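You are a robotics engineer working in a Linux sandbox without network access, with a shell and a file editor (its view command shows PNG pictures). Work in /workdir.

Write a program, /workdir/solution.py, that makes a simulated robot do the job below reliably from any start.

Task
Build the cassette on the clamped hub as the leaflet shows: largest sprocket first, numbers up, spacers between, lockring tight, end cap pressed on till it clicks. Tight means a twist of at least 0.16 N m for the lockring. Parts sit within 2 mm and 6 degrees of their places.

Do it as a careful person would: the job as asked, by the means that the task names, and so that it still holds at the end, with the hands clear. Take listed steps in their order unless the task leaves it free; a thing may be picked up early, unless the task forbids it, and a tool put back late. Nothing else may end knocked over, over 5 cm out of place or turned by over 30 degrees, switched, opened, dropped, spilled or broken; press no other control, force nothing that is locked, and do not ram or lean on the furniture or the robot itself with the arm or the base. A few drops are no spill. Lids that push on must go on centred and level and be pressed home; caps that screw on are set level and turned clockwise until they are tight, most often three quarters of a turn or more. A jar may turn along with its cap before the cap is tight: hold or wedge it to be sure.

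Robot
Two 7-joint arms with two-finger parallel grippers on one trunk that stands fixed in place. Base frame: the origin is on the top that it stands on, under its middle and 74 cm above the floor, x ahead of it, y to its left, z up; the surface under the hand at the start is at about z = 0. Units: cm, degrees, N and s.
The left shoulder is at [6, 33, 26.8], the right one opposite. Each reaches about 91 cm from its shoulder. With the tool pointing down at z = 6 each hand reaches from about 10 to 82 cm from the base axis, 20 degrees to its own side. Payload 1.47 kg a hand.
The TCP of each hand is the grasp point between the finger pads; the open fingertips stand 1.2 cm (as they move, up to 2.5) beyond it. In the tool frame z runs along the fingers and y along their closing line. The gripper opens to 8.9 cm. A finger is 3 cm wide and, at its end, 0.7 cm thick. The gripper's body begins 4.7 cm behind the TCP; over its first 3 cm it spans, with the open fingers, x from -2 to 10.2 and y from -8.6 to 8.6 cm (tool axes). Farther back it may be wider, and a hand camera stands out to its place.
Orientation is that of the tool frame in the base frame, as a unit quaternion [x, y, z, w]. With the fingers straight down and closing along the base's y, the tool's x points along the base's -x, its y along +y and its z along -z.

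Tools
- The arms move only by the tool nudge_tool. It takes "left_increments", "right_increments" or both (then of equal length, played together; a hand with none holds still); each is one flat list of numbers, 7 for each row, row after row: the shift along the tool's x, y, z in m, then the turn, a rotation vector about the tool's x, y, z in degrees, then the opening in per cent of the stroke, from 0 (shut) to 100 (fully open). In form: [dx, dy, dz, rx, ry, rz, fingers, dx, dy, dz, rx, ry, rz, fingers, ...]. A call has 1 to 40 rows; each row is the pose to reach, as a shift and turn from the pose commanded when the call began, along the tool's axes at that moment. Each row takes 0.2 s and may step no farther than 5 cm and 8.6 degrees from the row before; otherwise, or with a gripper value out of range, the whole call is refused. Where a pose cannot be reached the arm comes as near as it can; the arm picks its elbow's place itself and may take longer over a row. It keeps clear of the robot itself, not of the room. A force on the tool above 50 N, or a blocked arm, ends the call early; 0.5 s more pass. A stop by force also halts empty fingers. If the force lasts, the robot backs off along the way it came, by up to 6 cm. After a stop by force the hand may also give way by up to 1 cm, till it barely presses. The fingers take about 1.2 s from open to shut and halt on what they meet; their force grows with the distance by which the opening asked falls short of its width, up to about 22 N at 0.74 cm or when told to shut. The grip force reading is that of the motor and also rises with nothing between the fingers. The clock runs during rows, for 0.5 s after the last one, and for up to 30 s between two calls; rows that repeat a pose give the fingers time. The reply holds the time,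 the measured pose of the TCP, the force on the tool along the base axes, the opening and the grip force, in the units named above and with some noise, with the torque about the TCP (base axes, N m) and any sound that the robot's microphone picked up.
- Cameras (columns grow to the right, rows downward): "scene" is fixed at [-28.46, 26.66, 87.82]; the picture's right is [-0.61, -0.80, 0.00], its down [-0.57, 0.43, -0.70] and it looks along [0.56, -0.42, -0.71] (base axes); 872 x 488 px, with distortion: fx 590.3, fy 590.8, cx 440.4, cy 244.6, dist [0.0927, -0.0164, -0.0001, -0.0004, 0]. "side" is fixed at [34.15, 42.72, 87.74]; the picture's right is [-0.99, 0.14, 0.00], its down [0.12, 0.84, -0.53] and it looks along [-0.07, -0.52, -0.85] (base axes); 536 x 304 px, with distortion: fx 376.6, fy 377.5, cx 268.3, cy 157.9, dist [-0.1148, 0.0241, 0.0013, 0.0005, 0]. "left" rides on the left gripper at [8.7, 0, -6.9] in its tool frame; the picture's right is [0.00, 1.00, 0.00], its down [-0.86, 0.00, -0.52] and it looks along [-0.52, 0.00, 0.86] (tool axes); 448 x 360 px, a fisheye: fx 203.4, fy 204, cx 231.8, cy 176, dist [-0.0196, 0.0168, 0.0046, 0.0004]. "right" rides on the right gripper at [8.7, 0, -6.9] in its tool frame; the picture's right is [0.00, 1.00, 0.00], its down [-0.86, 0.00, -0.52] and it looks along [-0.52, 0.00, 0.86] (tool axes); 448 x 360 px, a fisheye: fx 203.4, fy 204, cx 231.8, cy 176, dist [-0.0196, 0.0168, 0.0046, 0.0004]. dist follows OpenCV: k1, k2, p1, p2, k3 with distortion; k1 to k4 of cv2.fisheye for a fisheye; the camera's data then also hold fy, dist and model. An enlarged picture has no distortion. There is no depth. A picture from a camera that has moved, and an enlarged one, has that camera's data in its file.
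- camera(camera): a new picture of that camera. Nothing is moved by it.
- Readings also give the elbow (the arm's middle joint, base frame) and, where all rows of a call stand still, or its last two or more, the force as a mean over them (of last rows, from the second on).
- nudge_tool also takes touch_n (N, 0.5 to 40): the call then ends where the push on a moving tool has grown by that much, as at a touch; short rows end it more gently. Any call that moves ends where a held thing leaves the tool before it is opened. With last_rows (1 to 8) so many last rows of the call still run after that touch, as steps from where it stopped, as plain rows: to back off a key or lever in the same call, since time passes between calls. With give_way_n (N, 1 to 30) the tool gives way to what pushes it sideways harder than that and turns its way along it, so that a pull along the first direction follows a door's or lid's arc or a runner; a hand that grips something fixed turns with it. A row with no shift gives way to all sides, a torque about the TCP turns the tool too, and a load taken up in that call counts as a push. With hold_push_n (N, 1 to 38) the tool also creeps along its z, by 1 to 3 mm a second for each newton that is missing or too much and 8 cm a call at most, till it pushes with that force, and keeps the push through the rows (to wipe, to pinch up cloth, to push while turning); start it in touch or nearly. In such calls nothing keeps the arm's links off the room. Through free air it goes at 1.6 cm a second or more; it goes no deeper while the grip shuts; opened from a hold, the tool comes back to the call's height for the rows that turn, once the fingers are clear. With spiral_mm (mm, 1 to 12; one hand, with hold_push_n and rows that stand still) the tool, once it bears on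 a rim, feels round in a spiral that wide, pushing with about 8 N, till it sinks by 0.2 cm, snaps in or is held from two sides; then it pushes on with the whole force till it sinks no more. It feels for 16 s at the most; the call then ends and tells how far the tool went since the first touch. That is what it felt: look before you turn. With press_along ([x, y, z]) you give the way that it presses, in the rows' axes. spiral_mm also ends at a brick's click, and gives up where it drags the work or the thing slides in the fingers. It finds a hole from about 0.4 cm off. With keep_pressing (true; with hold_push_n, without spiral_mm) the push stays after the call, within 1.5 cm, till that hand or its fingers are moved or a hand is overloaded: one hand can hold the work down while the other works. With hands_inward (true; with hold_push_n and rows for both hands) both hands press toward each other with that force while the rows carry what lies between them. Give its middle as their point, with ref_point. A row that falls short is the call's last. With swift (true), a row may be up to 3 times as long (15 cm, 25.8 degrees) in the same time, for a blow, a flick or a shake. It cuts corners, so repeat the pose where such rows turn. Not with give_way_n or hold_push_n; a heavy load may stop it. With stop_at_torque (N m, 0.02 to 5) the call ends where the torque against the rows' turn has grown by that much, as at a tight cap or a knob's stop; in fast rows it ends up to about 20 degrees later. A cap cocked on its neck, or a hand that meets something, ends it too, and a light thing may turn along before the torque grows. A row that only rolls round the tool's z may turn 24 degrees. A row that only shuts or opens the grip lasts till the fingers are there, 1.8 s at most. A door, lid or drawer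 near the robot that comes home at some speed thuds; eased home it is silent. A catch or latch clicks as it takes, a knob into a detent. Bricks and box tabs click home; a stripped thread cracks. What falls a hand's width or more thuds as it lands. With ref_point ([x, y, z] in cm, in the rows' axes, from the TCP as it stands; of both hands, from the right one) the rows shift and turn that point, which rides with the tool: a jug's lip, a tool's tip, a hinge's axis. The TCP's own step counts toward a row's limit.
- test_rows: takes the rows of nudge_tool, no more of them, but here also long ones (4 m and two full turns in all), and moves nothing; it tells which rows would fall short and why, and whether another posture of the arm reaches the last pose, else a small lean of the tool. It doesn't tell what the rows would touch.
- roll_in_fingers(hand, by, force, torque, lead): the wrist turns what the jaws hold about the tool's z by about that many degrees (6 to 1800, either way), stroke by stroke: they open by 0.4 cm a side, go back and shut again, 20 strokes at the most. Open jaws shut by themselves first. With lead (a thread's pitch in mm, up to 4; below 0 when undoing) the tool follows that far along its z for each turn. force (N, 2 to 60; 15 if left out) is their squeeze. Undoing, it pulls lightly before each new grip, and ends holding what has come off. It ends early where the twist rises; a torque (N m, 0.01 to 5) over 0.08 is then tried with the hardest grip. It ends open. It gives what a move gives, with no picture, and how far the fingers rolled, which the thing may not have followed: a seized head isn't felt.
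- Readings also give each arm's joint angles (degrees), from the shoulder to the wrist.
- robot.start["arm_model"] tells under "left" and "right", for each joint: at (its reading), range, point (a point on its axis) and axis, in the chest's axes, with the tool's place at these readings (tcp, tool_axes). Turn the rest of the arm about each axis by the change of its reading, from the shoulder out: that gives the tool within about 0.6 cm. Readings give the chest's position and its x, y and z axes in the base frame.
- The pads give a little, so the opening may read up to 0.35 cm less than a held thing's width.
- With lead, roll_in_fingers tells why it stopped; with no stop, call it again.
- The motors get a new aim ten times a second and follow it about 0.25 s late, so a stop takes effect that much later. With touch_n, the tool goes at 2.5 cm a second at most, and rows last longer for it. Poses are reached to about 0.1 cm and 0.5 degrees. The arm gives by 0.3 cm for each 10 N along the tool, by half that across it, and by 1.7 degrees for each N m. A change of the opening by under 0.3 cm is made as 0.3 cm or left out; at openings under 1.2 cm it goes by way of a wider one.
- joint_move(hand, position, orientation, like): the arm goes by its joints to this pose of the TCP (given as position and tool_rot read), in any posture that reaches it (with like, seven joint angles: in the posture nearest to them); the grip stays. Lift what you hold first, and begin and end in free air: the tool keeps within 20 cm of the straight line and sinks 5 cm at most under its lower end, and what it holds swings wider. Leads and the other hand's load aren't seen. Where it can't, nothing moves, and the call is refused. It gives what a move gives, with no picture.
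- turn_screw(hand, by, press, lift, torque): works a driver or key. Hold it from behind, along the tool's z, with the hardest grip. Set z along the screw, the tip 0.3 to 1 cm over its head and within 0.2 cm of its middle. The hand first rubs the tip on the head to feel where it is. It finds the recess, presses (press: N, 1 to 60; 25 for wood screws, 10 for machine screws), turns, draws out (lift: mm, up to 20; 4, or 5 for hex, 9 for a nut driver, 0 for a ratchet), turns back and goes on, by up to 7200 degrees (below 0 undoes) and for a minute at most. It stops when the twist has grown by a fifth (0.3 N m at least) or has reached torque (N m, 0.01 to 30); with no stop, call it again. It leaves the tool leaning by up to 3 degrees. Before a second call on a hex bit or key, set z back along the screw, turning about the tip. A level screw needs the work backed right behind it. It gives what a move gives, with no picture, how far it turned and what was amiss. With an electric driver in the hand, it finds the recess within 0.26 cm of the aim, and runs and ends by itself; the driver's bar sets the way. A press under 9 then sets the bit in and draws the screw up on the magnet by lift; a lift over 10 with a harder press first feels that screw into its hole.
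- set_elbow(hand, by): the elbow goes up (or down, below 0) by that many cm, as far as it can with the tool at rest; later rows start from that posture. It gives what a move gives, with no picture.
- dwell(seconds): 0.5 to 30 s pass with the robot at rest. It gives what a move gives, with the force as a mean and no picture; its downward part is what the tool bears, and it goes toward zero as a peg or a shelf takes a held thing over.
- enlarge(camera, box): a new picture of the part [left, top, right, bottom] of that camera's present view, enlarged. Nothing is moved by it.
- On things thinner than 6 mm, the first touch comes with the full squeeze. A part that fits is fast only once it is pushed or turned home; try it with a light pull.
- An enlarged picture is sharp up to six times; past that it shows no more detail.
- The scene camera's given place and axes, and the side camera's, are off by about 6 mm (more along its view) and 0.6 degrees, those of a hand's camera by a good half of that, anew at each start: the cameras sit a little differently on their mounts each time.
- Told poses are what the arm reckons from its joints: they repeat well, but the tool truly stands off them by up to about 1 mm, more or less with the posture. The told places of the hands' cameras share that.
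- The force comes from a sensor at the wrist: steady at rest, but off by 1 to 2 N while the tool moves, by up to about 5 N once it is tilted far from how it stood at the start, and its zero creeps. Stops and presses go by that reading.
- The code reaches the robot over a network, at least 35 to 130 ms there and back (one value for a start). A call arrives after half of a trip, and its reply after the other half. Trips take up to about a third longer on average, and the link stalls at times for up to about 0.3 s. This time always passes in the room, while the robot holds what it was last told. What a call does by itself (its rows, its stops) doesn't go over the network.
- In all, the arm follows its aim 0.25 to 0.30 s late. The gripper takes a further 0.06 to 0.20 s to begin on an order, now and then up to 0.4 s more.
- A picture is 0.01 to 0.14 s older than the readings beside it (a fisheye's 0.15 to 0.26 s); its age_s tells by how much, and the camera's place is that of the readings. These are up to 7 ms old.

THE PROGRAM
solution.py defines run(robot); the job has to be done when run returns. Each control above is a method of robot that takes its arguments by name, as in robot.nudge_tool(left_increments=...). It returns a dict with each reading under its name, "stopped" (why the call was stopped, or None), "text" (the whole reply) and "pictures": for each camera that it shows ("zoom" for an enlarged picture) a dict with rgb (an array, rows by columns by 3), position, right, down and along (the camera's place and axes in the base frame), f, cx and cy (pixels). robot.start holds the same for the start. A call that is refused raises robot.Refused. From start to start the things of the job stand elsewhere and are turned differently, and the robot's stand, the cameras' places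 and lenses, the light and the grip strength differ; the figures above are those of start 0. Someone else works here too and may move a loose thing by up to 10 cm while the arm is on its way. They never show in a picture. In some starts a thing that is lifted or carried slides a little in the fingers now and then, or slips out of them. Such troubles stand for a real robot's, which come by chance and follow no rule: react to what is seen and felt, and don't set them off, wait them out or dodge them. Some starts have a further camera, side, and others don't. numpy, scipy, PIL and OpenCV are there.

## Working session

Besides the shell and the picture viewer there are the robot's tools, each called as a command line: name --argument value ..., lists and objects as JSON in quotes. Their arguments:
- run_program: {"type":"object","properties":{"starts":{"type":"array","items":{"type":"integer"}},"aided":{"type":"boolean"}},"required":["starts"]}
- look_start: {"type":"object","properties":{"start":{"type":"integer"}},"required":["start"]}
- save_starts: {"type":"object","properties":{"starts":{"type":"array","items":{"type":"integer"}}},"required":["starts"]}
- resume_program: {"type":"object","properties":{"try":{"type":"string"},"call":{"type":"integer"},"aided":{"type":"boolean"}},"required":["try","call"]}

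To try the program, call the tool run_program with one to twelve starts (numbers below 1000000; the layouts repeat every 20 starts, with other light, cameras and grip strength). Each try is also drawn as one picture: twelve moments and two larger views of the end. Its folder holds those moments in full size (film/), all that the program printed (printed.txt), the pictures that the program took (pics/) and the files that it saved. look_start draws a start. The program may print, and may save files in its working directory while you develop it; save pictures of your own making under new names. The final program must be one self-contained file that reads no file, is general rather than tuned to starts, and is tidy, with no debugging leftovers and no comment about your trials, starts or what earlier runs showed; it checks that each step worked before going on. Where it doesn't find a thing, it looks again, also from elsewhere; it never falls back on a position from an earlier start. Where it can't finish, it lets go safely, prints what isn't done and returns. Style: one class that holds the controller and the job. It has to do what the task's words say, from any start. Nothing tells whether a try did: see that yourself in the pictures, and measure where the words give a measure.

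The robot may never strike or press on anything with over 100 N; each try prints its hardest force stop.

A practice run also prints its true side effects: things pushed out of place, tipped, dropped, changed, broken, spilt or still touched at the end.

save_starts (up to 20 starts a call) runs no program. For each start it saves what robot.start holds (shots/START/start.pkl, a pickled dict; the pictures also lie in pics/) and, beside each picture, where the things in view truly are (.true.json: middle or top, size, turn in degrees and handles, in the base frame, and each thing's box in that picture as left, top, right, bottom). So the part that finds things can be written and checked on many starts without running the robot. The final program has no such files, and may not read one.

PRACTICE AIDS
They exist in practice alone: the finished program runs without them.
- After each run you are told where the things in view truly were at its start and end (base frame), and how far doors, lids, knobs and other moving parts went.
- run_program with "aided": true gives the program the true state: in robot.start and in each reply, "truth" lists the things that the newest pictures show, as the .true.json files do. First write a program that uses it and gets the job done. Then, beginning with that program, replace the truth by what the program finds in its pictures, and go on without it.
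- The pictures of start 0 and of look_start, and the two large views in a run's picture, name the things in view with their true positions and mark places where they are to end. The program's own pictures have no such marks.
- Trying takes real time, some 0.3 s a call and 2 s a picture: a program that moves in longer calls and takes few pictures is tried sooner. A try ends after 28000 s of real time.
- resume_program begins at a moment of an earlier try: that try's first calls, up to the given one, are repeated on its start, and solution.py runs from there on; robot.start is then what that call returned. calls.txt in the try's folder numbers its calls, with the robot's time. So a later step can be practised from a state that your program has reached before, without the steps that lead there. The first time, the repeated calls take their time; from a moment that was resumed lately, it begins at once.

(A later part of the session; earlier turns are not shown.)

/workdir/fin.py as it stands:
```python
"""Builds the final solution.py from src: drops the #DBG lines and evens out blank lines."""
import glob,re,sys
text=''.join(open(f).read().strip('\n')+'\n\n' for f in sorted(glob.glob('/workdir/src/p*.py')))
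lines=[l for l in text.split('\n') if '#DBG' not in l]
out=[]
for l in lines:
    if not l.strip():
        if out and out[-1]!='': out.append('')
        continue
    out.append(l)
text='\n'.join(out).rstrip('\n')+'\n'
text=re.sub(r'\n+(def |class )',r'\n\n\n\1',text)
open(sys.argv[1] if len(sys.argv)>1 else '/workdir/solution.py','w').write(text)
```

```bash
cd /workdir; python3 fin.py /tmp/final.py; wc -l /tmp/final.py; sed -n 1,520p /tmp/final.py
```

```text
1844 /tmp/final.py
"""Builds a nine-speed cassette on a clamped hub.

Sprockets are pinched by their faces and fed onto the splines from the side while the other hand's camera watches
from above. Spacers, lockring and end cap are taken by their rims and lined up with the carrying hand's own camera.
Lengths are in cm and angles in degrees; a pose is a pair (position, rotation matrix) in the base frame.
"""
from contextlib import suppress
from functools import partial
from itertools import islice

import cv2
import numpy as np
from scipy.optimize import least_squares, linear_sum_assignment
from scipy.spatial.distance import cdist
from scipy.spatial.transform import Rotation

HANDS = ("left", "right")
OTHER = {"left": "right", "right": "left"}
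UP, LEVEL, ORIGIN = np.array([0.0, 0.0, 1.0]), np.eye(3), np.zeros(3)
STROKE, NO_LOAD = 8.9, np.zeros((0, 4))

# The right arm with all joints at zero, from the foot of its column; the left arm is its mirror image.
FOOT = np.array([6.0, -33.0, 0.0])
JOINT_POINTS = [(0, 0, 26.8), (0, 0, 26.8), (0, 0, 56.1), (5.25, 0, 56.1), (-2.5, 0, 90.35), (-2.5, 0, 90.35),
                (-10.1, 0, 100.05)]
JOINT_AXES = [(0, 0, 1), (0, 1, 0)] * 3 + [(0, 0, 1)]
JOINT_RANGE = np.array([(-175, 175), (-116, 118), (-175, 175), (-3, 181), (-175, 175), (-95, 178), (-175, 175)], float)
ZERO_TCP = (-10.1, 0, 115.03)
ZERO_TOOL = np.diag([-1.0, -1.0, 1.0])
REST = np.array([-35, -40, 0, 115, 0, 105, 0], float)
CAMERA_PLACE = np.array([8.7, 0.0, -6.9])
CAMERA_AXES = np.array([[0, 1, 0], [-0.8555, 0, -0.5178], [-0.5178, 0, 0.8555]]).T

# Balls that wrap the robot: (link, x, y, z, radius) for an arm, (x, y, z, radius) for a gripper and the mast.
ARM_BALLS = np.array([
    (1, 0, 0, 21, 5.3), (1, 0, -1, 27, 5.8),
    (2, 0, 8.5, 26.8, 5.6), (2, 0, 9, 33, 5.2), (2, 0, 6, 39.5, 5.2), (2, 0, 0.5, 42.5, 5.2), (3, 0, 0, 49, 4.9),
    (3, 5.25, 0.5, 56.1, 5.2), (4, 5.25, -8, 56.1, 5), (4, 1, -8.5, 61.5, 4.8), (4, -2.5, -6, 67, 4.8),
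    (4, -2.5, -0.5, 69, 4.8), (5, -2.5, 0, 75, 4.4), (5, -2.5, -2, 81, 4.4), (5, -2.5, -7, 84.5, 4.2),
    (5, -2.5, -7, 90.35, 4.4), (6, -2.5, 0.5, 90.35, 4.5), (6, -10.1, 0, 89, 4.5), (6, -10.1, 0, 95, 4.3)])
GRIPPER_BALLS = np.array([(0, 0, -15.5, 4.3), (0, 0, -11.5, 4.4), (0, 2.2, -7.6, 3.3), (0, -2.2, -7.6, 3.3),
                          (9.1, 0, -8.2, 2.1), (5.5, 0, -10.5, 1.2), (-4.2, 0, -10, 2.7)])
COLUMNS = [(np.array([6.0, y, 8.5]), UP, 6.4, 8.5) for y in (33, -33)]
MAST_BALLS = np.array([(0, 0, 2, 4.8), (3.5, 0, 8.5, 3.2), (-1, 0, 8.5, 3.4), (-8, 0, 8.5, 3.4), (-18, 0, 74, 5),
                       (-19, 0, 82, 7), (-15, 0, 90, 9)] + [(1.24 - 0.26 * z, 0, z, 2.8) for z in range(13, 70, 4)])

# The plates in their order: teeth (0 for the spoke guard) and outer radius.
PLATES = [(0, 7.1)] + [(n, 0.635 / np.sin(np.pi / n) + 0.22) for n in (32, 28, 25, 22, 20, 18, 16, 14, 12)]
PLATE_THICK, SPLINE_PITCH, FIRST_SMALL = 0.18, 40, 6
FEED_BEARINGS, FEED_DEPTH, TWISTS = range(50, 101, 10), 13.8, (0, 0, 1.5, -1.5, 3, -3)
RACK_HALF, RACK_TOP, SLOT_FLOOR, SLOT_PITCH = (11.55, 5.65), 2.0, 0.6, 4.83
SPACER_RADIUS, SPACER_BORE, SPACER_THICK, PEG_RADIUS, PEG_TOP = 2.07, 1.8, 0.255, 1.72, 2.85
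FLANGE_RADIUS, FLANGE_TOP, SHOULDER_TOP, BODY_TOP, AXLE_TOP = 3.1, 10.3, 10.8, 14.6, 16.2
TALLEST = 17

# Mixes of the logarithms of red, green and blue.
GREY = np.array([1, 1, 1], np.float32) / 3
BLUE = np.array([-1, 0, 1], np.float32)
RED = np.array([1, -0.5, -0.5], np.float32)
EITHER = np.array([GREY, BLUE])

# The round parts: outer radius, radius of the hole that shows, height of the wall that shows, the mix of colours in
# which they look dark, the height of their top where they are kept, and how far under it the fingertips go.
ROUND = {"pegged spacer": (SPACER_RADIUS, SPACER_BORE, SPACER_THICK, GREY, PEG_TOP, 0.75),
         "spacer": (SPACER_RADIUS, SPACER_BORE, SPACER_THICK, GREY, SPACER_THICK, 0.75),
         "lockring": (1.87, 1.17, 0.9, -RED, 1.4, 1.0),
         "end cap": (0.95, 0, 2.0, GREY, 2.0, 1.35)}
SPACER_BIAS = np.array([0.02, 0.03, 0])
LOCKRING_SET, LOCKRING_TIGHT, CAP_HOME = 15.9, 15.3, 16.7


def unit(v):
    return np.asarray(v, float) / np.linalg.norm(v, axis=-1, keepdims=True)


def heading(angle):
    """Level unit vectors at these angles from the base's x axis."""
    a = np.radians(angle)
    return np.stack([np.cos(a), np.sin(a), 0 * a], -1)


def turn(axis, angle):
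    return Rotation.from_rotvec(np.asarray(axis, float) * angle, degrees=True).as_matrix()


def tool_frame(along, closing):
    """The tool's axes for fingers that point this way and close along that line."""
    return np.column_stack([np.cross(closing, along), closing, along])


def upright(bearing):
    """The tool's axes with the fingers straight down and the camera toward this bearing."""
    return tool_frame(-UP, np.cross(heading(bearing), UP))


def bearing_of(v):
    return np.degrees(np.arctan2(v[1], v[0]))


def wrap(angle, period):
    return (angle + period / 2) % period - period / 2


def finger_reach(width):
    """How far the fingertips stand beyond the TCP at this opening."""
    return np.sqrt(30.25 - (width / 2 - 0.89) ** 2) - 2.99


def share_of(found):
    return found[-1]


def level(xy, z):
    return np.array([xy[0], xy[1], z], float)


def drum_gap(centres, radii, drums):
    """The least gap between each set of balls and cylinders given as (middle, axis, radius, half height)."""
    gap = np.full(len(centres), np.inf)
    for middle, axis, radius, half in drums:
        along = (centres - middle) @ axis
        across = np.sqrt(np.maximum(((centres - middle) ** 2).sum(2) - along ** 2, 0))
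        away = np.hypot(np.maximum(np.abs(along) - half, 0), np.maximum(across - radius, 0))
        gap = np.minimum(gap, (away - radii).min(1))
    return gap


def seat(k):
    """The height of a plate's middle on the hub."""
    return SHOULDER_TOP + (k - 1) * (PLATE_THICK + SPACER_THICK) + PLATE_THICK / 2 if k else FLANGE_TOP + 0.125


def axle_poses(k, axle, flat, step, tilts):
    """Ways in which a plate can lie round the axle: level on the splines, or hooked on their top."""
    centred = [(level(axle, z), flat) for z in np.linspace(seat(k), BODY_TOP, 4 if k < FIRST_SMALL else 2)]
    return centred + [(level(axle, BODY_TOP - tilt / 60) + 0.8 * heading(a), turn(heading(a + 90), tilt) @ flat)
                      for a in range(0, 360, step) for tilt in tilts]


def rim_width(k):
    """A sprocket's width between two flat fingers that each bear on two teeth."""
    return 2 * PLATES[k][1] * np.cos(np.pi / PLATES[k][0])


def outline(points):
    """A closed line as short strokes. Each stroke has the darker side on its left, seen from above."""
    return np.stack([points, np.roll(points, -1, 0)], 1)


def circle(middle, radius, count=48):
    return outline(middle + radius * heading(np.arange(count) * 360 / count))


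def sample(image, pixels):
    flat = np.asarray(pixels, np.float32).reshape(-1, 2)
    rows = -(-len(flat) // 4096)
    grid = np.resize(flat, (rows, 4096, 2)) if rows > 1 else flat[None]
    values = cv2.remap(image, grid, None, cv2.INTER_LINEAR, borderValue=(np.nan,) * 4)
    return values.reshape(-1, *image.shape[2:])[:len(flat)].reshape(pixels.shape[:-1] + image.shape[2:])


def bore_shape():
    """A sprocket's splined bore, with a notch along x."""
    corners = [(-20, 1.623), (-9.7, 1.648), (-9.4, 1.774), (-3, 1.752), (3, 1.752), (9.4, 1.774), (9.7, 1.648)]
    angles, radii = np.transpose([(a + k, r) for k in range(0, 360, SPLINE_PITCH) for a, r in corners])
    return outline(heading(angles) * radii[:, None])


def rim_shape(k):
    """The outer edge of a plate, with a gap between two teeth along y."""
    teeth, radius = PLATES[k]
    if not teeth:
        return circle(np.zeros(3), radius, 120)
    steps, drops = (0, 0.2, 0.3, 0.41, 0.59, 0.7, 0.8), (0.58, 0.48, 0.3, 0.03, 0.03, 0.3, 0.48)
    angles = 90 + 360 * (np.arange(teeth)[:, None] + steps).ravel() / teeth
    return outline(heading(angles) * (radius - np.tile(drops, teeth))[:, None])


def polygon(corners, pieces):
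    return outline(np.vstack([np.linspace(a, b, pieces, endpoint=False) for a, b in outline(np.asarray(corners))]))


def plate_shape(k):
    """All edges of a plate, each with the metal on its left."""
    teeth, radius = PLATES[k]
    if teeth:
        radii = np.array([2.31, radius - 1.2, radius - 1.17, radius - 1.2, 2.31])[:, None]
        holes = [bore_shape()] + [polygon(radii * heading(a + np.array([-9.6, -9.6, 0, 9.6, 9.6])), 3)
                                  for a in range(0, 360, SPLINE_PITCH) if teeth >= 20]
    else:
        holes = [circle(np.zeros(3), 2.04)] + [circle(4.7 * heading(a), 0.45, 12) for a in range(0, 360, 30)]
    return np.vstack([rim_shape(k)] + [hole[:, ::-1] for hole in holes])


def flanks(shape, eye):
    """Which strokes of a level shape top a wall that faces the eye."""
    return (np.cross(shape[:, 1] - shape[:, 0], UP) * (eye - shape.mean(1))).sum(1) > 0


def silhouette(shape, height, eye):
    """The outline of a body whose upper face is this shape."""
    return shape - flanks(shape, eye)[:, None, None] * UP * height


def plate_edges(k, eye):
    """The edges of a plate's near face, and those of its far face that show."""
    shape, toward = plate_shape(k), UP * np.sign(eye[2]) * PLATE_THICK / 2
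    return np.vstack([shape + toward, shape[flanks(shape, eye)] - toward])


def round_edges(name, eye):
    """The outline of a round part about the middle of its top."""
    radius, bore, wall = ROUND[name][:3]
    rings = [circle(ORIGIN, radius)] + [circle(ORIGIN, bore)[:, ::-1]] * (name == "spacer")
    return silhouette(np.vstack(rings), wall, eye)


def grid(half, step):
    ticks = np.arange(-half, half + step / 2, step)
    return np.stack([*np.meshgrid(ticks, ticks, indexing="ij"), np.zeros((len(ticks),) * 2)], -1)


class CassetteBuilder:
    def __init__(self, robot):
        self.robot = robot
        self.reading = robot.start
        self.rng = np.random.default_rng(1)
        self.aim = {hand: self.pose(hand) for hand in HANDS}
        self.opening = {hand: STROKE for hand in HANDS}
        self.load = {hand: NO_LOAD for hand in HANDS}
        self.source = {}
        self.heard = ""
        self.mount = {hand: np.zeros(6) for hand in HANDS}
        self.wide = []
        self.searches = 0
        self.attempt = 0
        self.hub = None
        self.axis = {}
        self.phase = 0.0
        self.racks = {}
        self.racked = {}
        self.spacers = []
        self.missed = None
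        self.cloud = np.zeros((0, 3))
        self.stacked = {}
        self.placed = set()
        self.boxes = self.room(np.array([26.0, -14, 0]), clutter=TALLEST)

    @staticmethod
    def room(hub, clutter=3.0, ease=0):
        """Boxes round the bench top, the leaflets that lean behind the hub, the kits to both sides and the walls."""
        lean, square = turn([0, 1, 0], 33), np.eye(3)
        return [(hub + [0, 0, -40], square, np.array([150, 150, 40])),
                (hub + [10, 0, 0], square, np.array([26, 150, clutter])),
                (hub + [14 + ease, 0, 0] + lean @ [10, 0, 15], lean, np.array([10, 150, 15])),
                (hub + [3, -60, -ease], square, np.array([10, 25, 11])),
                (hub + [3, 56, -ease], square, np.array([10, 20, 8])),
                (hub + [83, 0, 0], square, np.array([50, 150, 150])),
                (hub + [0, 125, 0], square, np.array([150, 50, 150])),
                (hub + [0, -135, 0], square, np.array([150, 50, 150])),
                (hub + [0, 0, 135], square, np.array([150, 150, 50]))]

    def drums(self):
        """Cylinders round the hub, its stack and the racked plates: (middle, axis, radius, half height)."""
        drums = [(p, axes[:, 2], PLATES[k][1], 0.1) for k, (p, axes) in self.racked.items()]
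        if self.hub is not None:
            drums += [(level(self.hub, 8.0), UP, 1.8, 8.0)]
            drums += [(level(self.hub, 5.5), UP, 7.1 if self.stacked else 3.3, 5.5)]
            drums += [(level(self.hub, 12.0), UP, 4.5, 0.8)] * (len(self.stacked) > 6)
        return drums

    # ------------------------------------------------------------------ arm model and planning

    @staticmethod
    def mirrored(hand, points):
        return (np.asarray(points, float) + FOOT) * [1, -1 if hand == "left" else 1, 1]

    def chain(self, hand, q):
        """Rotation and shift of every link, and the joints' axes at zero, for a batch of postures."""
        points = self.mirrored(hand, JOINT_POINTS)
        axes = np.array(JOINT_AXES, float) * [1, 1, -1 if hand == "left" else 1]
        cross = np.cross(np.eye(3), axes[:, None])
        a = np.radians(np.atleast_2d(q))[..., None, None]
        own = np.eye(3) + np.sin(a) * cross + (1 - np.cos(a)) * (cross @ cross)
        own_shift = points[..., None] - own @ points[..., None]
        rot, shift = np.tile(np.eye(3), (len(a), 8, 1, 1)), np.zeros((len(a), 8, 3))
        for j in range(7):
            shift[:, j + 1] = shift[:, j] + (rot[:, j] @ own_shift[:, j])[..., 0]
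            rot[:, j + 1] = rot[:, j] @ own[:, j]
        return rot, shift, points, axes

    def forward(self, hand, q):
        rot, shift, _, _ = self.chain(hand, q)
        return rot[:, 7] @ self.mirrored(hand, ZERO_TCP) + shift[:, 7], rot[:, 7] @ ZERO_TOOL

    def inverse(self, hand, p, axes, q, steps):
        """Damped least squares from a batch of postures; gives the postures and which of them reach their pose."""
        for _ in range(steps):
            rot, shift, points, hinges = self.chain(hand, q)
            tcp = rot[:, 7] @ self.mirrored(hand, ZERO_TCP) + shift[:, 7]
            twist = Rotation.from_matrix(axes @ ZERO_TOOL @ rot[:, 7].transpose(0, 2, 1)).as_rotvec()
            error = np.hstack([(p - tcp) / 30, twist])
            if np.abs(error).max() < 1e-5:
                break
            hinge = (rot[:, :7] @ hinges[..., None])[..., 0]
            lever = tcp[:, None] - (rot[:, :7] @ points[..., None])[..., 0] - shift[:, :7]
            jac = np.concatenate([np.cross(hinge, lever) / 30, hinge], 2)
            dq = np.degrees(jac @ np.linalg.solve(jac.transpose(0, 2, 1) @ jac + 1e-3 * np.eye(6), error[..., None]))
            q = q + dq[..., 0] / np.maximum(1, np.abs(dq).max(1) / 30)
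            q = np.clip(q, JOINT_RANGE[:, 0] + 4, JOINT_RANGE[:, 1] - 4)
        return q, np.abs(error).max(1) < 1e-3

    def balls(self, hand, q, width=None):
        """Centres, radii and links of the balls round an arm; link 8 stands for the fingers and their load."""
        width = self.opening[hand] if width is None else width
        half, tip = width / 2, finger_reach(width)
        knuckles = [(0, s * (3.9 + 0.72 * half), -4.3 - 0.5 * half, 1.5) for s in (1, -1)]
        fingers = [(0, s * (half + y), tip - z, 1.55) for s in (1, -1) for y, z in ((1, 4.3), (0.4, 1.4))]
        tool = np.vstack([GRIPPER_BALLS, knuckles, fingers, self.load[hand]])
        link = np.r_[ARM_BALLS[:, 0], [7] * (len(GRIPPER_BALLS) + 2), [8] * (4 + len(self.load[hand]))].astype(int)
        centres = np.vstack([self.mirrored(hand, ARM_BALLS[:, 1:4]),
                             self.mirrored(hand, ZERO_TCP) + tool[:, :3] @ ZERO_TOOL])
        rot, shift, _, _ = self.chain(hand, q)
        moved = (rot[:, np.minimum(link, 7)] @ centres[..., None])[..., 0] + shift[:, np.minimum(link, 7)]
        return moved, np.r_[ARM_BALLS[:, 4], tool[:, 3]], link

    def clearance(self, hand, q, width=None, at_work=False, other=None):
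        """The least gap round the arm in each posture. At work, the fingers may come close to the parts."""
        centres, radii, link = self.balls(hand, q, width)
        theirs, their_radii, _ = self.balls(OTHER[hand], self.joints(OTHER[hand]) if other is None else other)
        fixed = np.vstack([MAST_BALLS, np.c_[theirs[0], their_radii]])
        c, r = centres[:, link >= 2], radii[link >= 2]
        apart = (c ** 2).sum(2)[..., None] + (fixed[:, :3] ** 2).sum(1) - 2 * c @ fixed[:, :3].T
        gap = (np.sqrt(np.maximum(apart, 0)) - r[:, None] - fixed[:, 3]).min((1, 2))
        i, j = np.nonzero(np.minimum(link, 7) - link[:, None] >= 3)
        gap = np.minimum(gap, (np.linalg.norm(centres[:, i] - centres[:, j], axis=2) - radii[i] - radii[j]).min(1) - 1)
        gap = np.minimum(gap, centres[:, link >= 7, 0].min(1) + 15)
        gap = np.minimum(gap, drum_gap(centres[:, link >= 3], radii[link >= 3], COLUMNS))
        if at_work:
            c, r = c[:, link[link >= 2] < 8], r[link[link >= 2] < 8]
        for middle, axes, half in self.boxes:
            out = np.abs((c - middle) @ axes) - half
            away = np.linalg.norm(np.maximum(out, 0), axis=2) + np.minimum(out.max(2), 0)
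            gap = np.minimum(gap, (away - r).min(1))
        return np.minimum(gap, drum_gap(c, r, self.drums()))

    def stations(self, hand, tracks, seeds, width=None, other=None):
        """Postures from which the tool can follow the poses of a track: track, posture and cost of each."""
        index = np.repeat(np.arange(len(tracks)), seeds)
        q = self.rng.uniform([-120, -70, -120, 40, -170, 0, -170], [120, 90, 120, 170, 170, 150, 170], (len(index), 7))
        q[::seeds] = self.joints(hand)
        first, cost = q, np.zeros((len(index), 3))
        for k in range(len(tracks[0])):
            p, axes = (np.array([track[k][n] for track in tracks])[index] for n in (0, 1))
            new, fine = self.inverse(hand, p, axes, q, 10 if k else 40)
            first = first if k else new
            swing = np.abs(new - q).max(1) * (k > 0)
            fine &= swing < 50
            index, first, q, cost, swing = index[fine], first[fine], new[fine], cost[fine], swing[fine]
            if not len(q):
                break
            gap = self.clearance(hand, q, width, k > 0, other)
            room = np.minimum(q - JOINT_RANGE[:, 0], JOINT_RANGE[:, 1] - q).min(1)
            cost = np.maximum(cost, np.c_[60 * (3 - gap), 10 * (20 - room), 5 * (swing - 20)])
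            index, first, q, cost = (a[(gap > 0.3) & (room > (6 if k else 13))] for a in (index, first, q, cost))
            if not len(q):
                break
        return index, first, cost.sum(1)

    @staticmethod
    def between(q0, q1, step=3):
        return q0 + np.linspace(0, 1, int(np.abs(q1 - q0).max() / step) + 2)[:, None] * (q1 - q0)

    def lowest(self, hand, q):
        """The height of the lowest point of forearm, hand and load in each posture."""
        centres, radii, link = self.balls(hand, q)
        return (centres[:, link >= 4, 2] - radii[link >= 4]).min(1)

    def route(self, hand, start, goal, margin, floor, detour):
        """Postures that lead from start to goal on straight joint paths, found by growing two random trees.

        The arm keeps a margin from everything and stays above the floor, as far as the two ends allow.
        """
        ends = np.array([start, goal])
        gaps, heights = self.clearance(hand, ends) - 0.2, self.lowest(hand, ends) - 0.8

        def free(a, b):
            for step in (12, 3):
                q = self.between(a, b, step)
                apart = np.abs(q[:, None] - ends).max(2)
                if (self.lowest(hand, q) < np.minimum(floor, (heights + apart / 8).min(1))).any():
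                    return False
                if (self.clearance(hand, q) < np.minimum(margin, (gaps + apart / 15).min(1))).any():
                    return False
            return True

        def samples(count, spread):
            q = start + self.rng.uniform(0, 1, (count, 1)) * (goal - start) + self.rng.normal(0, 1, (count, 7)) * spread
            return np.clip(q, JOINT_RANGE[:, 0] + 18, JOINT_RANGE[:, 1] - 18)

        if not detour and free(start, goal):
            return [goal]
        vias = samples(400, self.rng.uniform(6, 40, (400, 1)))
        vias = vias[(self.clearance(hand, vias) > margin) & (self.lowest(hand, vias) > min(floor, heights.max()))]
        for via in vias[np.argsort(np.linalg.norm(vias - start, axis=1) + np.linalg.norm(vias - goal, axis=1))[:100]]:
            if free(start, via) and free(via, goal):
                return [via, goal]
        trees = [[[start]], [[goal]]]
        for n in range(1200):
            aim = samples(1, 25 + n / 20)[0]
            mine = min(trees[n % 2], key=lambda branch: np.linalg.norm(branch[-1] - aim))
            tip = mine[-1] + (aim - mine[-1]) * min(1, self.rng.uniform(8, 35) / np.abs(aim - mine[-1]).max())
            if not free(mine[-1], tip):
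                continue
            trees[n % 2].append(mine + [tip])
            theirs = min(trees[1 - n % 2], key=lambda branch: np.linalg.norm(branch[-1] - tip))
            if free(tip, theirs[-1]):
                path = (mine + [tip] + theirs[::-1])[::-1 if n % 2 else 1]
                short, i = [], 0
                while i < len(path) - 1:
                    i = next(j for j in range(len(path) - 1, i, -1) if j == i + 1 or free(path[i], path[j]))
                    short.append(path[i])
                return short
        return None

    def hops(self, hand, q0, q1):
        """Splits a straight joint path into pieces that joint_move follows as they are."""
        p = self.forward(hand, self.between(q0, q1))[0]
        straight = np.linspace(p[0], p[-1], len(p))
        if p[:, 2].min() > min(p[0, 2], p[-1, 2]) - 3.5 and np.linalg.norm(p - straight, axis=1).max() < 16:
            return [q1]
        return self.hops(hand, q0, (q0 + q1) / 2) + self.hops(hand, (q0 + q1) / 2, q1)

    # ------------------------------------------------------------------ motion

    def joints(self, hand):
        return np.array(self.reading[hand + "_joint angles"], float)

    def pose(self, hand):
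        return (np.array(self.reading[hand + "_position"], float),
                Rotation.from_quat(self.reading[hand + "_tool_rot"]).as_matrix())

    def width(self, hand):
        return self.reading[hand + "_gripper_width"]

    def force(self, hand):
        return np.array(self.reading[hand + "_ft_force"], float)

    def take_in(self, hand, reply, goal=None):
        """Keeps the readings of a move, checks that a held part is still there and tells whether the goal was met."""
        self.reading = reply
        self.heard += "".join(line for line in reply["text"].splitlines() if line.startswith("heard"))
        arrived = goal is not None and not reply["stopped"] and "out of reach" not in reply["text"]
        self.aim[hand] = goal if arrived else self.pose(hand)
        if not self.opening[hand] and (self.width(hand) < 0.04 or "left the tool" in (reply["stopped"] or "")):
            self.opening[hand], self.load[hand], self.missed = 1.6, NO_LOAD, self.pose(hand)[0]
            raise RuntimeError(f"the {hand} hand has lost its part")
        return arrived

    def hop(self, hand, q):
        """One straight move of the joints, made only if its way is free; tells whether the arm got to that posture."""
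        gaps = self.clearance(hand, self.between(self.joints(hand), q))
        if gaps.min() < min(0.2, gaps[0] - 0.3):
            return False
        p, axes = (a[0] for a in self.forward(hand, q))
        try:
            reply = self.robot.joint_move(hand=hand, position=p.tolist(), like=q.tolist(),
                                          orientation=Rotation.from_matrix(axes).as_quat().tolist())
        except self.robot.Refused:
            return False
        if not self.take_in(hand, reply, (p, axes)):
            raise RuntimeError(f"the {hand} arm met something on its way")
        planned, real = self.balls(hand, [q, self.joints(hand)])[0]
        return np.linalg.norm(planned - real, axis=1).max() < 4

    def travel(self, hand, goal):
        """Takes the arm to a posture through free air; tells whether it got there."""
        for margin, floor, detour in ((3.5, TALLEST, False), (2.5, TALLEST, False), (2.0, TALLEST, True),
                                      (2.5, 0, False), (2.0, 0, True), (1.5, 0, True)):
            way = [self.joints(hand)] + (self.route(hand, self.joints(hand), goal, margin, floor, detour) or [])
            if len(way) > 1 and all(self.hop(hand, q) for a, b in zip(way, way[1:]) for q in self.hops(hand, a, b)):
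                return True
        return False

    def go(self, hand, tracks, extra=0.0):
        """Takes the arm to the start of the track that suits it best, and tells which track that is.

        After each failure of a step the choice is left more to chance, so that the same one is not made again.
        """
        extra = extra + self.rng.uniform(0, 25 * self.attempt, len(tracks))
        for seeds, bound in ((20, 250), (3000 // len(tracks), np.inf)):
            index, first, cost = self.stations(hand, tracks, min(seeds, 300))
            cost = np.where(cost < bound, cost + extra[index], np.inf)
            cost += 0.5 * np.linalg.norm(first - self.joints(hand), axis=1)
            for _ in range(5):
                if not np.isfinite(cost).any():
                    break
                best = np.argmin(cost)
                track = tracks[index[best]]
                if self.travel(hand, first[best]) and self.can_follow(hand, track):
                    self.glide(hand, track[:1], rest=0)
                    return index[best]
                cost[np.abs(first - first[best]).max(1) < 25] = np.inf
        raise RuntimeError(f"the {hand} arm cannot get to its work")

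    def costs(self, hand, tracks, width, seeds=12):
        """How awkward each track is for an arm while the other one is parked."""
        costs = np.full(len(tracks), np.inf)
        index, _, cost = self.stations(hand, tracks, seeds, width, REST)
        np.minimum.at(costs, index, cost)
        return costs

    def send(self, tracks, opening, extra=0.0):
        """Sends the better placed hand to one of the tracks; gives both. Extra costs may differ by hand."""
        extra = extra if isinstance(extra, dict) else dict.fromkeys(HANDS, extra)
        for seeds in (12, 60):
            costs = {hand: (self.costs(hand, tracks, opening, seeds) + extra[hand]).min() for hand in HANDS}
            if min(costs.values()) < 300:
                break
        for hand in sorted(HANDS, key=costs.get):
```

```bash
cd /workdir; sed -n 520,960p /tmp/final.py
```

```text
        for hand in sorted(HANDS, key=costs.get):
            self.park(OTHER[hand])
            self.grip(hand, opening)
            with suppress(RuntimeError):
                return hand, self.go(hand, tracks, extra[hand])
        raise RuntimeError("neither arm can get to its work")

    def park(self, hand):
        goal = np.r_[REST[:6], np.clip(self.joints(hand)[6], -120, 120)]
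        if np.abs(self.joints(hand) - goal)[:6].max() > 8 and not self.travel(hand, goal):
            raise RuntimeError(f"the {hand} arm finds no free way back")

    def rows(self, hand, poses):
        p0, axes0 = self.aim[hand]
        rows = [np.r_[(p - p0) @ axes0 / 100, Rotation.from_matrix(axes0.T @ axes).as_rotvec(degrees=True),
                      np.clip(100 * self.opening[hand] / STROKE, 0, 100)] for p, axes in poses]
        return {hand + "_increments": np.ravel(rows).tolist()}

    def can_follow(self, hand, poses):
        text = "" if len(poses) < 2 else self.robot.test_rows(**self.rows(hand, poses))["text"]
        return "short" not in text

    def glide(self, hand, poses, opening=None, step=3.5, spin=7.0, rest=1, **options):
        """Moves the tool straight through these poses; tells whether it got to the last one."""
        if opening is not None:
            self.opening[hand] = opening
        way = [self.aim[hand]]
        for p, axes in poses:
            last_p, last_axes = way[-1]
            twist = Rotation.from_matrix(axes @ last_axes.T).as_rotvec(degrees=True)
            count = int(max(1, np.ceil(np.linalg.norm(p - last_p) / step), np.ceil(np.linalg.norm(twist) / spin)))
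            way += [(last_p + (p - last_p) * t, turn(twist, t) @ last_axes) for t in np.arange(1, count + 1) / count]
        way = way[1:] + way[-1:] * rest
        for n in range(0, len(way), 40):
            reply = self.robot.nudge_tool(**self.rows(hand, way[n:n + 40]), **options)
            if not self.take_in(hand, reply, None if "hold_push_n" in options else way[n:n + 40][-1]):
                passed = np.argmin([np.linalg.norm(p - self.aim[hand][0]) for p, _ in way])
                only_brushed = "left the tool" in (reply["stopped"] or "")
                return only_brushed and self.glide(hand, way[passed:], rest=0, **options)
        return True

    def shift(self, hand, by, **options):
        p, axes = self.aim[hand]
        return self.glide(hand, [(p + by, axes)], **options)

    def grip(self, hand, opening):
        self.shift(hand, np.zeros(3), opening=opening, rest=0)

    def let_go(self, hand, opening):
        self.grip(hand, opening)
        self.load[hand] = NO_LOAD
        self.source.pop(hand, None)

    def close_on(self, hand, grasp, least, most, slack=0.4):
        """Moves in gently to within slack of a pose, and grips a part whose width lies between two limits."""
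        opening = self.opening[hand]
        self.glide(hand, [grasp], touch_n=5)
        if np.linalg.norm(self.pose(hand)[0] - grasp[0]) > slack:
            raise RuntimeError("the fingers met something on their way to the part")
        self.grip(hand, 0)
        if not least < self.width(hand) < most:
            self.grip(hand, opening)
            raise RuntimeError("the fingers closed on something else")

    def pick(self, hand, track, *limits):
        """Follows a track (view, approach, grasp, lift, away) and takes a part."""
        self.glide(hand, track[1:2])
        (grasp, axes), opening, unloaded = track[2], self.opening[hand], self.force(hand)[2]
        self.close_on(hand, track[2], *limits)
        self.source[hand] = track, opening
        for lift in (grasp + UP, track[3][0]):
            self.glide(hand, [(lift, axes)], step=0.8, rest=2)
            if unloaded - self.force(hand)[2] > 3:
                self.glide(hand, [(grasp, axes)], step=0.5)
                self.let_go(hand, opening)
                raise RuntimeError("the part sticks in its holder")
        self.glide(hand, track[4:], step=1.5)

    def thread(self, hand, offset, place, axes, limit, force=6):
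        """Lowers a point of a held part toward a place; where the part lands on a rim, feels round for the way in.

        Tells whether the point got below the height limit.
        """
        def is_on():
            p, tool = self.pose(hand)
            return (p + tool @ offset)[2] < limit

        self.glide(hand, [(place - axes @ offset, axes)], step=0.2, touch_n=force)
        if not is_on():
            self.glide(hand, [self.aim[hand]], rest=2, hold_push_n=force, spiral_mm=3, press_along=(-axes[2]).tolist())
        return is_on()

    def put_back(self, hand):
        """Sets a held part down where it was taken from."""
        track, opening = self.source[hand]
        self.go(hand, [track[:1:-1]])
        self.glide(hand, track[3:1:-1], step=0.6, touch_n=5)
        self.let_go(hand, opening)
        self.glide(hand, track[1:2])

    def lay_down(self, hand):
        """Lowers a held part onto the bench in front of the hub, as flat as it can be held there."""
        lean = 50 * (self.width(hand) < 0.5)
        poses = [(self.hub + (-12, y, 21), turn(heading(b), lean) @ upright(b))
                 for y in (-8, 8) for b in range(0, 360, 30)]
        self.go(hand, [[(p, axes), (p - 10 * UP, axes)] for p, axes in poses])
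        self.shift(hand, -20 * UP, touch_n=3)
        self.missed = self.pose(hand)[0]
        self.let_go(hand, min(STROKE, self.width(hand) + 1.5))
        self.shift(hand, -9 * self.aim[hand][1][:, 2])

    def back_off(self, hand):
        """Draws a hand back along its fingers if it is near to anything."""
        if self.clearance(hand, self.joints(hand))[0] < 2:
            self.shift(hand, -6 * self.aim[hand][1][:, 2], step=1.5)

    # ------------------------------------------------------------------ pictures

    @staticmethod
    def camera_pose(eye, target, bearing):
        """The tool pose that puts a hand's camera at eye, aimed at target, with the fingers toward this bearing."""
        along = unit(target - eye)
        right = unit(np.cross(heading(bearing), along))
        axes = np.column_stack([right, np.cross(along, right), along]) @ CAMERA_AXES.T
        return eye - axes @ CAMERA_PLACE, axes

    def look(self, hand, eye, target, bearings=range(0, 360, 20)):
        """Brings a hand's camera to eye, aimed at target; gives the bearing that it took."""
        bearings = list(bearings)
        return bearings[self.go(hand, [[self.camera_pose(eye, target, b)] for b in bearings])]

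    def snap(self, hand, target, radius):
        """An enlarged picture of everything within this radius of the target."""
        lens = self.robot.start["pictures"][hand]
        p, axes = self.pose(hand)
        local = ((target - p) @ axes - CAMERA_PLACE) @ CAMERA_AXES
        off_axis = np.arctan2(np.hypot(*local[:2]), local[2])
        half = np.clip(lens["f"] * np.arctan(radius / np.linalg.norm(local)), 37, 150)
        middle = [lens["cx"], lens["cy"]] + lens["f"] * off_axis * unit(local[:2] + 1e-9)
        middle = np.clip(middle, half, np.array(lens["rgb"].shape[1::-1]) - half - 1)
        box = [int(v) for v in np.r_[middle - half, middle + half]]
        return self.develop(hand, self.robot.enlarge(camera=hand, box=box)["pictures"]["zoom"])

    def wide_snap(self, hand, target, radius):
        """A picture for searching, with the hand's own fingers and body blanked out."""
        picture = self.snap(hand, target, radius)
        p, axes = self.pose(hand)
        half, tip = self.width(hand) / 2, finger_reach(self.width(hand))
        side = [(half - 0.2, tip + 0.2), (half + 1.1, tip + 0.2), (half - 0.2, tip - 5), (half + 3.5, tip - 6.5)]
        fingers = [[(x, s * y, z) for x in (-1.7, 1.7) for y, z in side] for s in (1, -1)]
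        body = [(x, y, z) for x, z in ((2.8, -4.7), (-2, -4.7), (4.5, -8)) for y in (-12, 12)]
        for corners in fingers + [body]:
            pixels = self.project(picture, p + np.array(corners) @ axes.T).astype(np.int32)
            cv2.fillConvexPoly(picture["tone"], cv2.convexHull(pixels), (np.nan,) * 3)
        return picture

    def overview(self, eye, target, radius):
        """A picture for searching, taken by whichever hand gets to eye more easily."""
        hand, _ = self.send([[self.camera_pose(eye, target, b)] for b in range(0, 360, 20)], STROKE)
        return self.wide_snap(hand, target, radius)

    @staticmethod
    def develop(hand, shot):
        rgb = cv2.GaussianBlur(np.asarray(shot["rgb"], np.float32), (0, 0), 0.7)
        axes = Rotation.from_matrix(np.column_stack([shot["right"], shot["down"], shot["along"]])).as_matrix()
        return {"hand": hand, "tone": np.log(rgb + 10), "place": np.array(shot["position"], float), "axes": axes,
                "f": shot["f"], "centre": np.array([shot["cx"], shot["cy"]], float), "fields": {}}

    def coarsened(self, picture, middle, grain):
        """The picture with pixels that are at least grain cm wide at this place."""
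        scale = min(1, np.linalg.norm(self.eye(picture, middle)) / picture["f"] / grain)
        tone = cv2.resize(picture["tone"], None, fx=scale, fy=scale, interpolation=cv2.INTER_AREA)
        centre = (picture["centre"] + 0.5) * scale - 0.5
        return {**picture, "tone": tone, "f": picture["f"] * scale, "centre": centre, "fields": {}}

    def camera(self, picture, mount=None):
        """The place and axes of a picture's camera, with the error of its mount taken out."""
        mount = self.mount[picture["hand"]] if mount is None else mount
        return picture["place"] + picture["axes"] @ mount[:3], picture["axes"] @ turn(mount[3:], 1)

    def project(self, picture, points, mount=None):
        place, axes = self.camera(picture, mount)
        local = (points - place) @ axes
        return local[..., :2] / np.maximum(local[..., 2:], 0.1) * picture["f"] + picture["centre"]

    def on_level(self, picture, pixels, z):
        """Where the sight lines through pixels meet the level z."""
        place, axes = self.camera(picture)
        rays = (pixels - picture["centre"]) / picture["f"] @ axes[:, :2].T + axes[:, 2]
        return place + rays * ((z - place[2]) / rays[..., 2])[..., None]

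    def plan_view(self, picture, middle, half, step):
        """The picture redrawn on the level through middle: the base-frame points of its cells and their tones."""
        points = middle + grid(half, step)
        return points, sample(picture["tone"], self.project(picture, points))

    @staticmethod
    def peaks(points, score, floor, apart):
        """The best-scoring points above floor, best first and no two of them nearer than apart."""
        score, found = np.nan_to_num(score, nan=-np.inf), []
        while score.max() > floor and len(found) < 20:
            found.append(points.reshape(-1, 3)[score.argmax()])
            score = np.where(np.linalg.norm(points - found[-1], axis=-1) < apart, -np.inf, score)
        return found

    def strokes(self, picture, shape):
        """The middles of a shape's strokes in a picture and the unit vectors across them, toward the lighter side."""
        ends = self.project(picture, shape)
        run = unit(ends[..., 1, :] - ends[..., 0, :] + 1e-9)
        return ends.mean(-2), np.stack([-run[..., 1], run[..., 0]], -1)

    @staticmethod
    def contrast(picture, ahead, behind, mix):
        """The step in tone between two sets of pixels: signed for one mix, and by size for a pair of mixes."""
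        step = np.nan_to_num(sample(picture["tone"], ahead) - sample(picture["tone"], behind)) @ np.transpose(mix)
        return step if np.ndim(mix) == 1 else np.linalg.norm(step, axis=-1)

    def support(self, picture, shapes, mix, blur=1.0):
        """How much contrast the picture has across each of these shapes, up to 1."""
        middles, across = self.strokes(picture, shapes)
        step = self.contrast(picture, middles + blur * across, middles - blur * across, mix)
        return np.tanh(step / 0.25).mean(-1)

    def agreement(self, picture, shapes, blur=1.0):
        """How well the picture's edges, faint or strong, run along each of these shapes, up to 1."""
        if blur not in picture["fields"]:
            tones = picture["tone"] @ EITHER.T
            slope = np.nan_to_num(cv2.Sobel(tones, -1, 1, 0) + 1j * cv2.Sobel(tones, -1, 0, 1))
            doubled = (slope ** 2).sum(2) / ((np.abs(slope) ** 2).sum(2) + 0.04)
            picture["fields"][blur] = cv2.GaussianBlur(np.dstack([doubled.real, doubled.imag]), (0, 0), blur / 2)
        middles, across = self.strokes(picture, shapes)
        doubled = np.nan_to_num(sample(picture["fields"][blur], middles)) @ [1, 1j]
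        return (doubled * (across @ [1, -1j]) ** 2).real.mean(-1)

    def fit(self, picture, model, guess, mix, reach=4.0, faint=0.06):
        """Draws a model, a function from numbers to strokes, onto the nearest edges within reach pixels.

        Gives the numbers and the share of the strokes that lie on an edge.
        """
        values = np.array(guess, float)
        for span in (reach, reach * 0.6, 2.0, 1.5, 1.5):
            middles, across = self.strokes(picture, model(values))
            offsets = np.arange(-span - 0.5, span + 0.6, 0.25)
            line = middles[:, None] + offsets[:, None] * across[:, None]
            step = self.contrast(picture, line + 0.75 * across[:, None], line - 0.75 * across[:, None], mix)
            crest = (step[:, 1:-1] >= step[:, :-2]) & (step[:, 1:-1] > step[:, 2:])
            worth = crest * np.clip(step[:, 1:-1], 0, None) * np.exp(-0.5 * (offsets[1:-1] / span) ** 2)
            best, each = worth.argmax(1) + 1, np.arange(len(step))
            before, top, after = (step[each, best + k] for k in (-1, 0, 1))
            miss = offsets[best] + np.clip(0.125 * (after - before) / np.maximum(2 * top - before - after, 1e-6), -1, 1)
            seen = (worth.max(1) > 0) & (top > faint)
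            jac = np.stack([((self.strokes(picture, model(values + 0.01 * e))[0] - middles) * across).sum(1) / 0.01
                            for e in np.eye(len(values))], 1)
            change = np.zeros(len(values))
            for scale in (span, span / 2, span / 4, 0.4):
                weight = seen * np.clip(top, 0, 0.3) / (1 + ((miss - jac @ change) / scale) ** 2) ** 2
                normal = jac.T @ (jac * weight[:, None])
                change = np.linalg.solve(normal + 1e-3 * np.diag((jac ** 2).sum(0) + 1e-3), jac.T @ (weight * miss))
            values += change
        return values, float(np.mean(seen & (np.abs(miss - jac @ change) < 0.8)))

    def eye(self, picture, middle, axes=LEVEL):
        """Where a picture's camera stands, in the axes of a body."""
        return (self.camera(picture)[0] - middle) @ axes

    def locate(self, picture, shape, middle, axes, mix, half, swing=0, free=(0, 1, 2), reach=(8, 4)):
        """Finds a rigid shape within half cm and swing degrees of a pose: its middle, its axes and how well it fits.

        free lists what may change: 0 to 2 are shifts along the body's axes and 3 to 5 turns about them.
        """
        chosen = np.eye(6)[list(free)]

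        def model(v):
            change = v @ chosen
            return (shape @ turn(change[3:], 5).T + change[:3]) @ axes.T + middle

        pixel = np.linalg.norm(self.eye(picture, middle)) / picture["f"]
        step = max(1.5 * pixel, half / 12)
        spots = grid(half, step).reshape(-1, 3)
        twists = np.linspace(-swing, swing, int(swing) + 1) / 5
        sparse = slice(None, None, len(shape) // 200 + 1)
        rate = self.agreement if mix is EITHER else partial(self.support, mix=mix)
        scores = [rate(picture, model(twist * chosen[:, 5])[sparse] + (spots @ axes.T)[:, None, None],
                       blur=round(step / pixel, 1)) for twist in twists]
        n, spot = np.unravel_index(np.argmax(scores), np.shape(scores))
        values = chosen @ np.r_[spots[spot], 0, 0, twists[n]]
        for span in reach:
            values, share = self.fit(picture, model, values, mix, span)
        change = values @ chosen
        return middle + axes @ change[:3], axes @ turn(change[3:], 5), share

    # ------------------------------------------------------------------ finding things

    def hub_guesses(self, pictures):
        """Places where pictures from above show a bright flange over a blue vice, the likeliest first."""
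        step, score = 0.25, 0
        apart = np.linalg.norm(grid(4.5, step), axis=-1)
        flange, around, vice = (apart > 2.1) & (apart < 3.0), (apart > 3.3) & (apart < 4.2), apart < 4.5
        for picture in pictures:
            for z, mix, pattern in ((FLANGE_TOP, GREY, flange / flange.sum() - around / around.sum()),
                                    (1.0, BLUE, 2 * vice / vice.sum())):
                points, tone = self.plan_view(picture, level((28, 0), z), 27, step)
                score += cv2.filter2D(np.nan_to_num(tone @ mix - np.nanmedian(tone @ mix)), -1, pattern)
        return self.peaks(points * [1, 1, 0], np.where(points[..., 0] < 43, score, 0), 0.3, 4)

    def hub_model(self, xy, rise=0.0, flange=True):
        """The circles of the hub as seen from above; rise lifts them, to allow for the camera's height."""
        rings = [(0.855, 14.8, -1), (0.593, 16.1, 1), (0.5, AXLE_TOP, -1)] + [(FLANGE_RADIUS, FLANGE_TOP, -1)] * flange
        return np.vstack([circle(level(xy, z + rise), radius)[:, ::way] for radius, z, way in rings])

    def bare_hub(self, picture, guess):
        """The hub's axis and how much nearer it looks than it should, in a picture from above; None if not there."""
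        spots = level(guess, 0) + grid(1.5, 0.1).reshape(-1, 3)
        flange = circle(UP * FLANGE_TOP, FLANGE_RADIUS)[:, ::-1]
        spot = spots[self.support(picture, flange + spots[:, None, None], GREY, 0.2 * picture["f"] / 24).argmax()]
        values, _ = self.fit(picture, lambda v: flange + v, spot, GREY, 10)
        values, share = self.fit(picture, lambda v: self.hub_model(v, v[2]), values, GREY, 3)
        return values if share > 0.6 else None

    def spline_phase(self, picture, xy, rise):
        """The bearing of one of the hub's splines, from the bright spots that their ends make."""
        angles = np.arange(360)
        ring = np.array([1.565, 1.59])[:, None, None] * heading(angles) + level(xy, BODY_TOP + rise)
        tone = (sample(picture["tone"], self.project(picture, ring)) @ GREY).mean(0)
        return np.angle(tone @ np.exp(2j * np.pi * angles / SPLINE_PITCH), deg=True) * SPLINE_PITCH / 360

    def pegged_spacers(self, picture):
        """The top middles of the spacers that a picture shows on their pegs."""
        step, eye = 0.15, self.camera(picture)[0]
        points, tone = self.plan_view(picture, level(self.hub, PEG_TOP), 30, step)
        grey = np.nan_to_num(tone @ GREY, nan=float(np.nanmean(tone)))
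        apart = np.hypot(*np.mgrid[-17:18, -17:18]) * step
        pattern = -np.exp(-0.5 * ((apart - (SPACER_RADIUS + PEG_RADIUS) / 2) / 0.2) ** 2)
        score = cv2.matchTemplate(grey, pattern.astype(np.float32), cv2.TM_CCOEFF_NORMED)
        found = []
        for guess in self.peaks(points[17:-17, 17:-17], score, 0.5, 3.5):
            shape = np.vstack([silhouette(circle(guess, SPACER_RADIUS), SPACER_THICK, eye),
                               circle(guess, PEG_RADIUS)[:, ::-1]])
            shift, share = self.fit(picture, lambda v: shape + level(v, 0), (0, 0), GREY, 2.5)
            if share > 0.6:
                found.append(guess + level(shift, 0))
        return found

    def rack_guesses(self, pictures):
        """Middles and yaws of the wooden boards that may be racks, nearest to the hub first."""
        step = 0.3
        views = [self.plan_view(picture, level(self.hub, RACK_TOP), 51, step) for picture in pictures]
        blue = np.ma.masked_invalid([tone @ BLUE for _, tone in views])
        wood = np.clip((np.ma.median(blue, (1, 2))[:, None, None] - blue) / 0.25, 0, 1).mean(0).filled(0)
        yaws, scores, points = np.arange(-45, 46, 3), [], views[0][0]
        for yaw in yaws:
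            out = (np.abs(grid(14.4, step) @ turn(UP, yaw))[..., :2] - RACK_HALF).max(-1)
            inside, margin = out < 0, (out > 0.2) & (out < 1.2)
            scores.append(cv2.filter2D(wood.astype(np.float32), -1, inside / inside.sum() - margin / margin.sum()))
        found = self.peaks(points, np.max(scores, 0), 0.35, 9)
        return [(p, yaws[np.argmax(scores, 0)[(points == p).all(-1)][0]])
                for p in sorted(found, key=lambda p: np.linalg.norm(p - self.hub))]

    def slots(self, picture, middle, yaw):
        """The floors of a rack's slots, each with the axes of a plate that stands in it, number to the robot."""
        axes = turn(UP, yaw)
        corners = np.array([(1, -1, 0), (1, 1, 0), (-1, 1, 0), (-1, -1, 0)]) * (*RACK_HALF, 0)
        shape = silhouette(polygon(corners, 16), RACK_TOP, self.eye(picture, middle, axes))
        middle, axes, _ = self.locate(picture, shape, middle, axes, BLUE, 2.4, 8, (0, 1, 5))
        standing = turn(axes[:, 1], 2) @ np.column_stack([-UP, -axes[:, 1], -axes[:, 0]])
        return [(level(middle + axes[:, 0] * (SLOT_PITCH * n - 0.35), SLOT_FLOOR), standing) for n in range(-2, 3)]

    def showing(self, picture, k, middle, axes):
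        """The edges of a standing plate that show above the rack, in its own axes."""
        shape = plate_edges(k, self.eye(picture, middle, axes))
        return shape[(shape @ axes[2] + middle[2]).min(1) > RACK_TOP]

    def standing_plate(self, picture, k, middle, axes, half):
        """Finds a plate that stands within half cm of a pose: its middle, its axes and how well it fits."""
        def settle(start, tried):
            shape = self.showing(picture, k, start, tried)
            start = self.locate(picture, shape @ tried.T, start, LEVEL, EITHER, half, free=(0, 1), reach=[3])[0]
            return self.locate(picture, shape, start, tried, EITHER, 0.1, 4, range(6), reach=(4, 2))

        side = np.cross(UP, axes[:, 2])
        found = max((settle(middle, turn(side, lean) @ axes) for lean in (-4, -2, 0, 2)), key=share_of)
        if found[2] < 0.6:
            rolled = [found[1] @ turn(UP, angle) for angle in range(0, 360, 3)]
            shapes = [self.showing(picture, k, found[0], a)[::2] @ a.T + found[0] for a in rolled]
            spots = (grid(0.3, 0.1) @ found[1].T).reshape(-1, 1, 1, 3)
            best = np.argmax([self.agreement(picture, shape + spots).max() for shape in shapes])
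            found = max(found, settle(found[0], rolled[best]), key=share_of)
        return found

    def find_plate(self, picture, k, middle, axes, half, swing, pinched_by=None):
        shape = plate_edges(k, self.eye(picture, middle, axes))
        if pinched_by:
            p, tool = self.pose(pinched_by)
            x, _, z = ((shape.mean(1) @ axes.T + middle - p) @ tool).T
            shape = shape[(np.abs(x) > 1.8) | (z > finger_reach(0) + 0.3)]
        return self.locate(picture, shape, middle, axes, EITHER, half, swing, range(6))

    def find_axle(self, picture):
        shape = self.hub_model(ORIGIN, flange=False)
        return self.locate(picture, shape, self.axis[picture["hand"]], LEVEL, GREY, 0.6, free=(0, 1), reach=[3])[0]

    def find_stack(self, hand):
        """The hub's axis for this hand: halfway between its calibration and what the stacked plates' rims show now."""
        guess = self.axis[hand]
        picture = self.snap(hand, level(guess, 11.5), 7.5)
        eye, rims = self.eye(picture, guess), []
        for k, yaw in self.stacked.items():
            rim = rim_shape(k) @ turn(UP, yaw).T + UP * (seat(k) + PLATE_THICK / 2)
            rim = rim[unit(rim.mean(1)[:, :2]) @ unit(eye[:2]) > -0.35]
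            rims += [rim, rim[flanks(rim, eye)] - UP * PLATE_THICK]
        axis, _, share = self.locate(picture, np.vstack(rims), guess, LEVEL, EITHER, 0.3, reach=[3])
        return level((axis + guess) / 2, axis[2]) if share > 0.25 else guess

    def spacer_shows(self, hand, middle):
        """Whether a hand's camera shows a level spacer round the splines, with the middle of its top at this place."""
        picture = self.coarsened(self.snap(hand, middle, 3.4), middle, 0.04)
        eye = self.eye(picture, middle)
        rim, heights = round_edges("pegged spacer", eye), np.linspace(middle[2], AXLE_TOP, 30)
        foot = rim.mean(1, keepdims=True)
        sight = foot + (eye - foot) * (heights[:, None] - middle[2] - foot[..., 2:]) / eye[2]
        shows = (np.linalg.norm(sight[..., :2], axis=2) > np.where(heights < BODY_TOP + 0.1, 1.85, 1.0)).all(1)
        if shows.sum() < 5:
            return False
        seen, _, share = self.locate(picture, rim[shows], middle, LEVEL, GREY, 0.15, free=(0, 1), reach=[3])
        return share > 0.77 and np.linalg.norm(seen - middle) < 0.2

    def find_round(self, picture, name, top, half, axes=LEVEL, held=False):
        """Finds a round part whose top is within half cm of a place: that top, the part's axes and how well it fits."""
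        picture = self.coarsened(picture, top, 0.07 if name == "lockring" else 0.025)
        shape = round_edges(name, self.eye(picture, top, axes))
        reach = (20, 8, 3) if held and half > 0.5 else (8, 3)
        return self.locate(picture, shape, top, axes, ROUND[name][3], half, free=range(5 if held else 3), reach=reach)

    def clutter(self, picture, top):
        """Points round top and level with it, at which a picture shows something other than the bare bench."""
        points, tone = self.plan_view(picture, top, 4.5, 0.08)
        unlike = (tone - np.nanmedian(self.plan_view(picture, top, 9, 0.3)[1], (0, 1))) @ EITHER.T / (0.7, 0.25)
        return points[np.linalg.norm(unlike, axis=2) > 1]

    def loose_guesses(self, picture, name):
        """Places on the bench near the hub where a picture may show this part, the likeliest first."""
```

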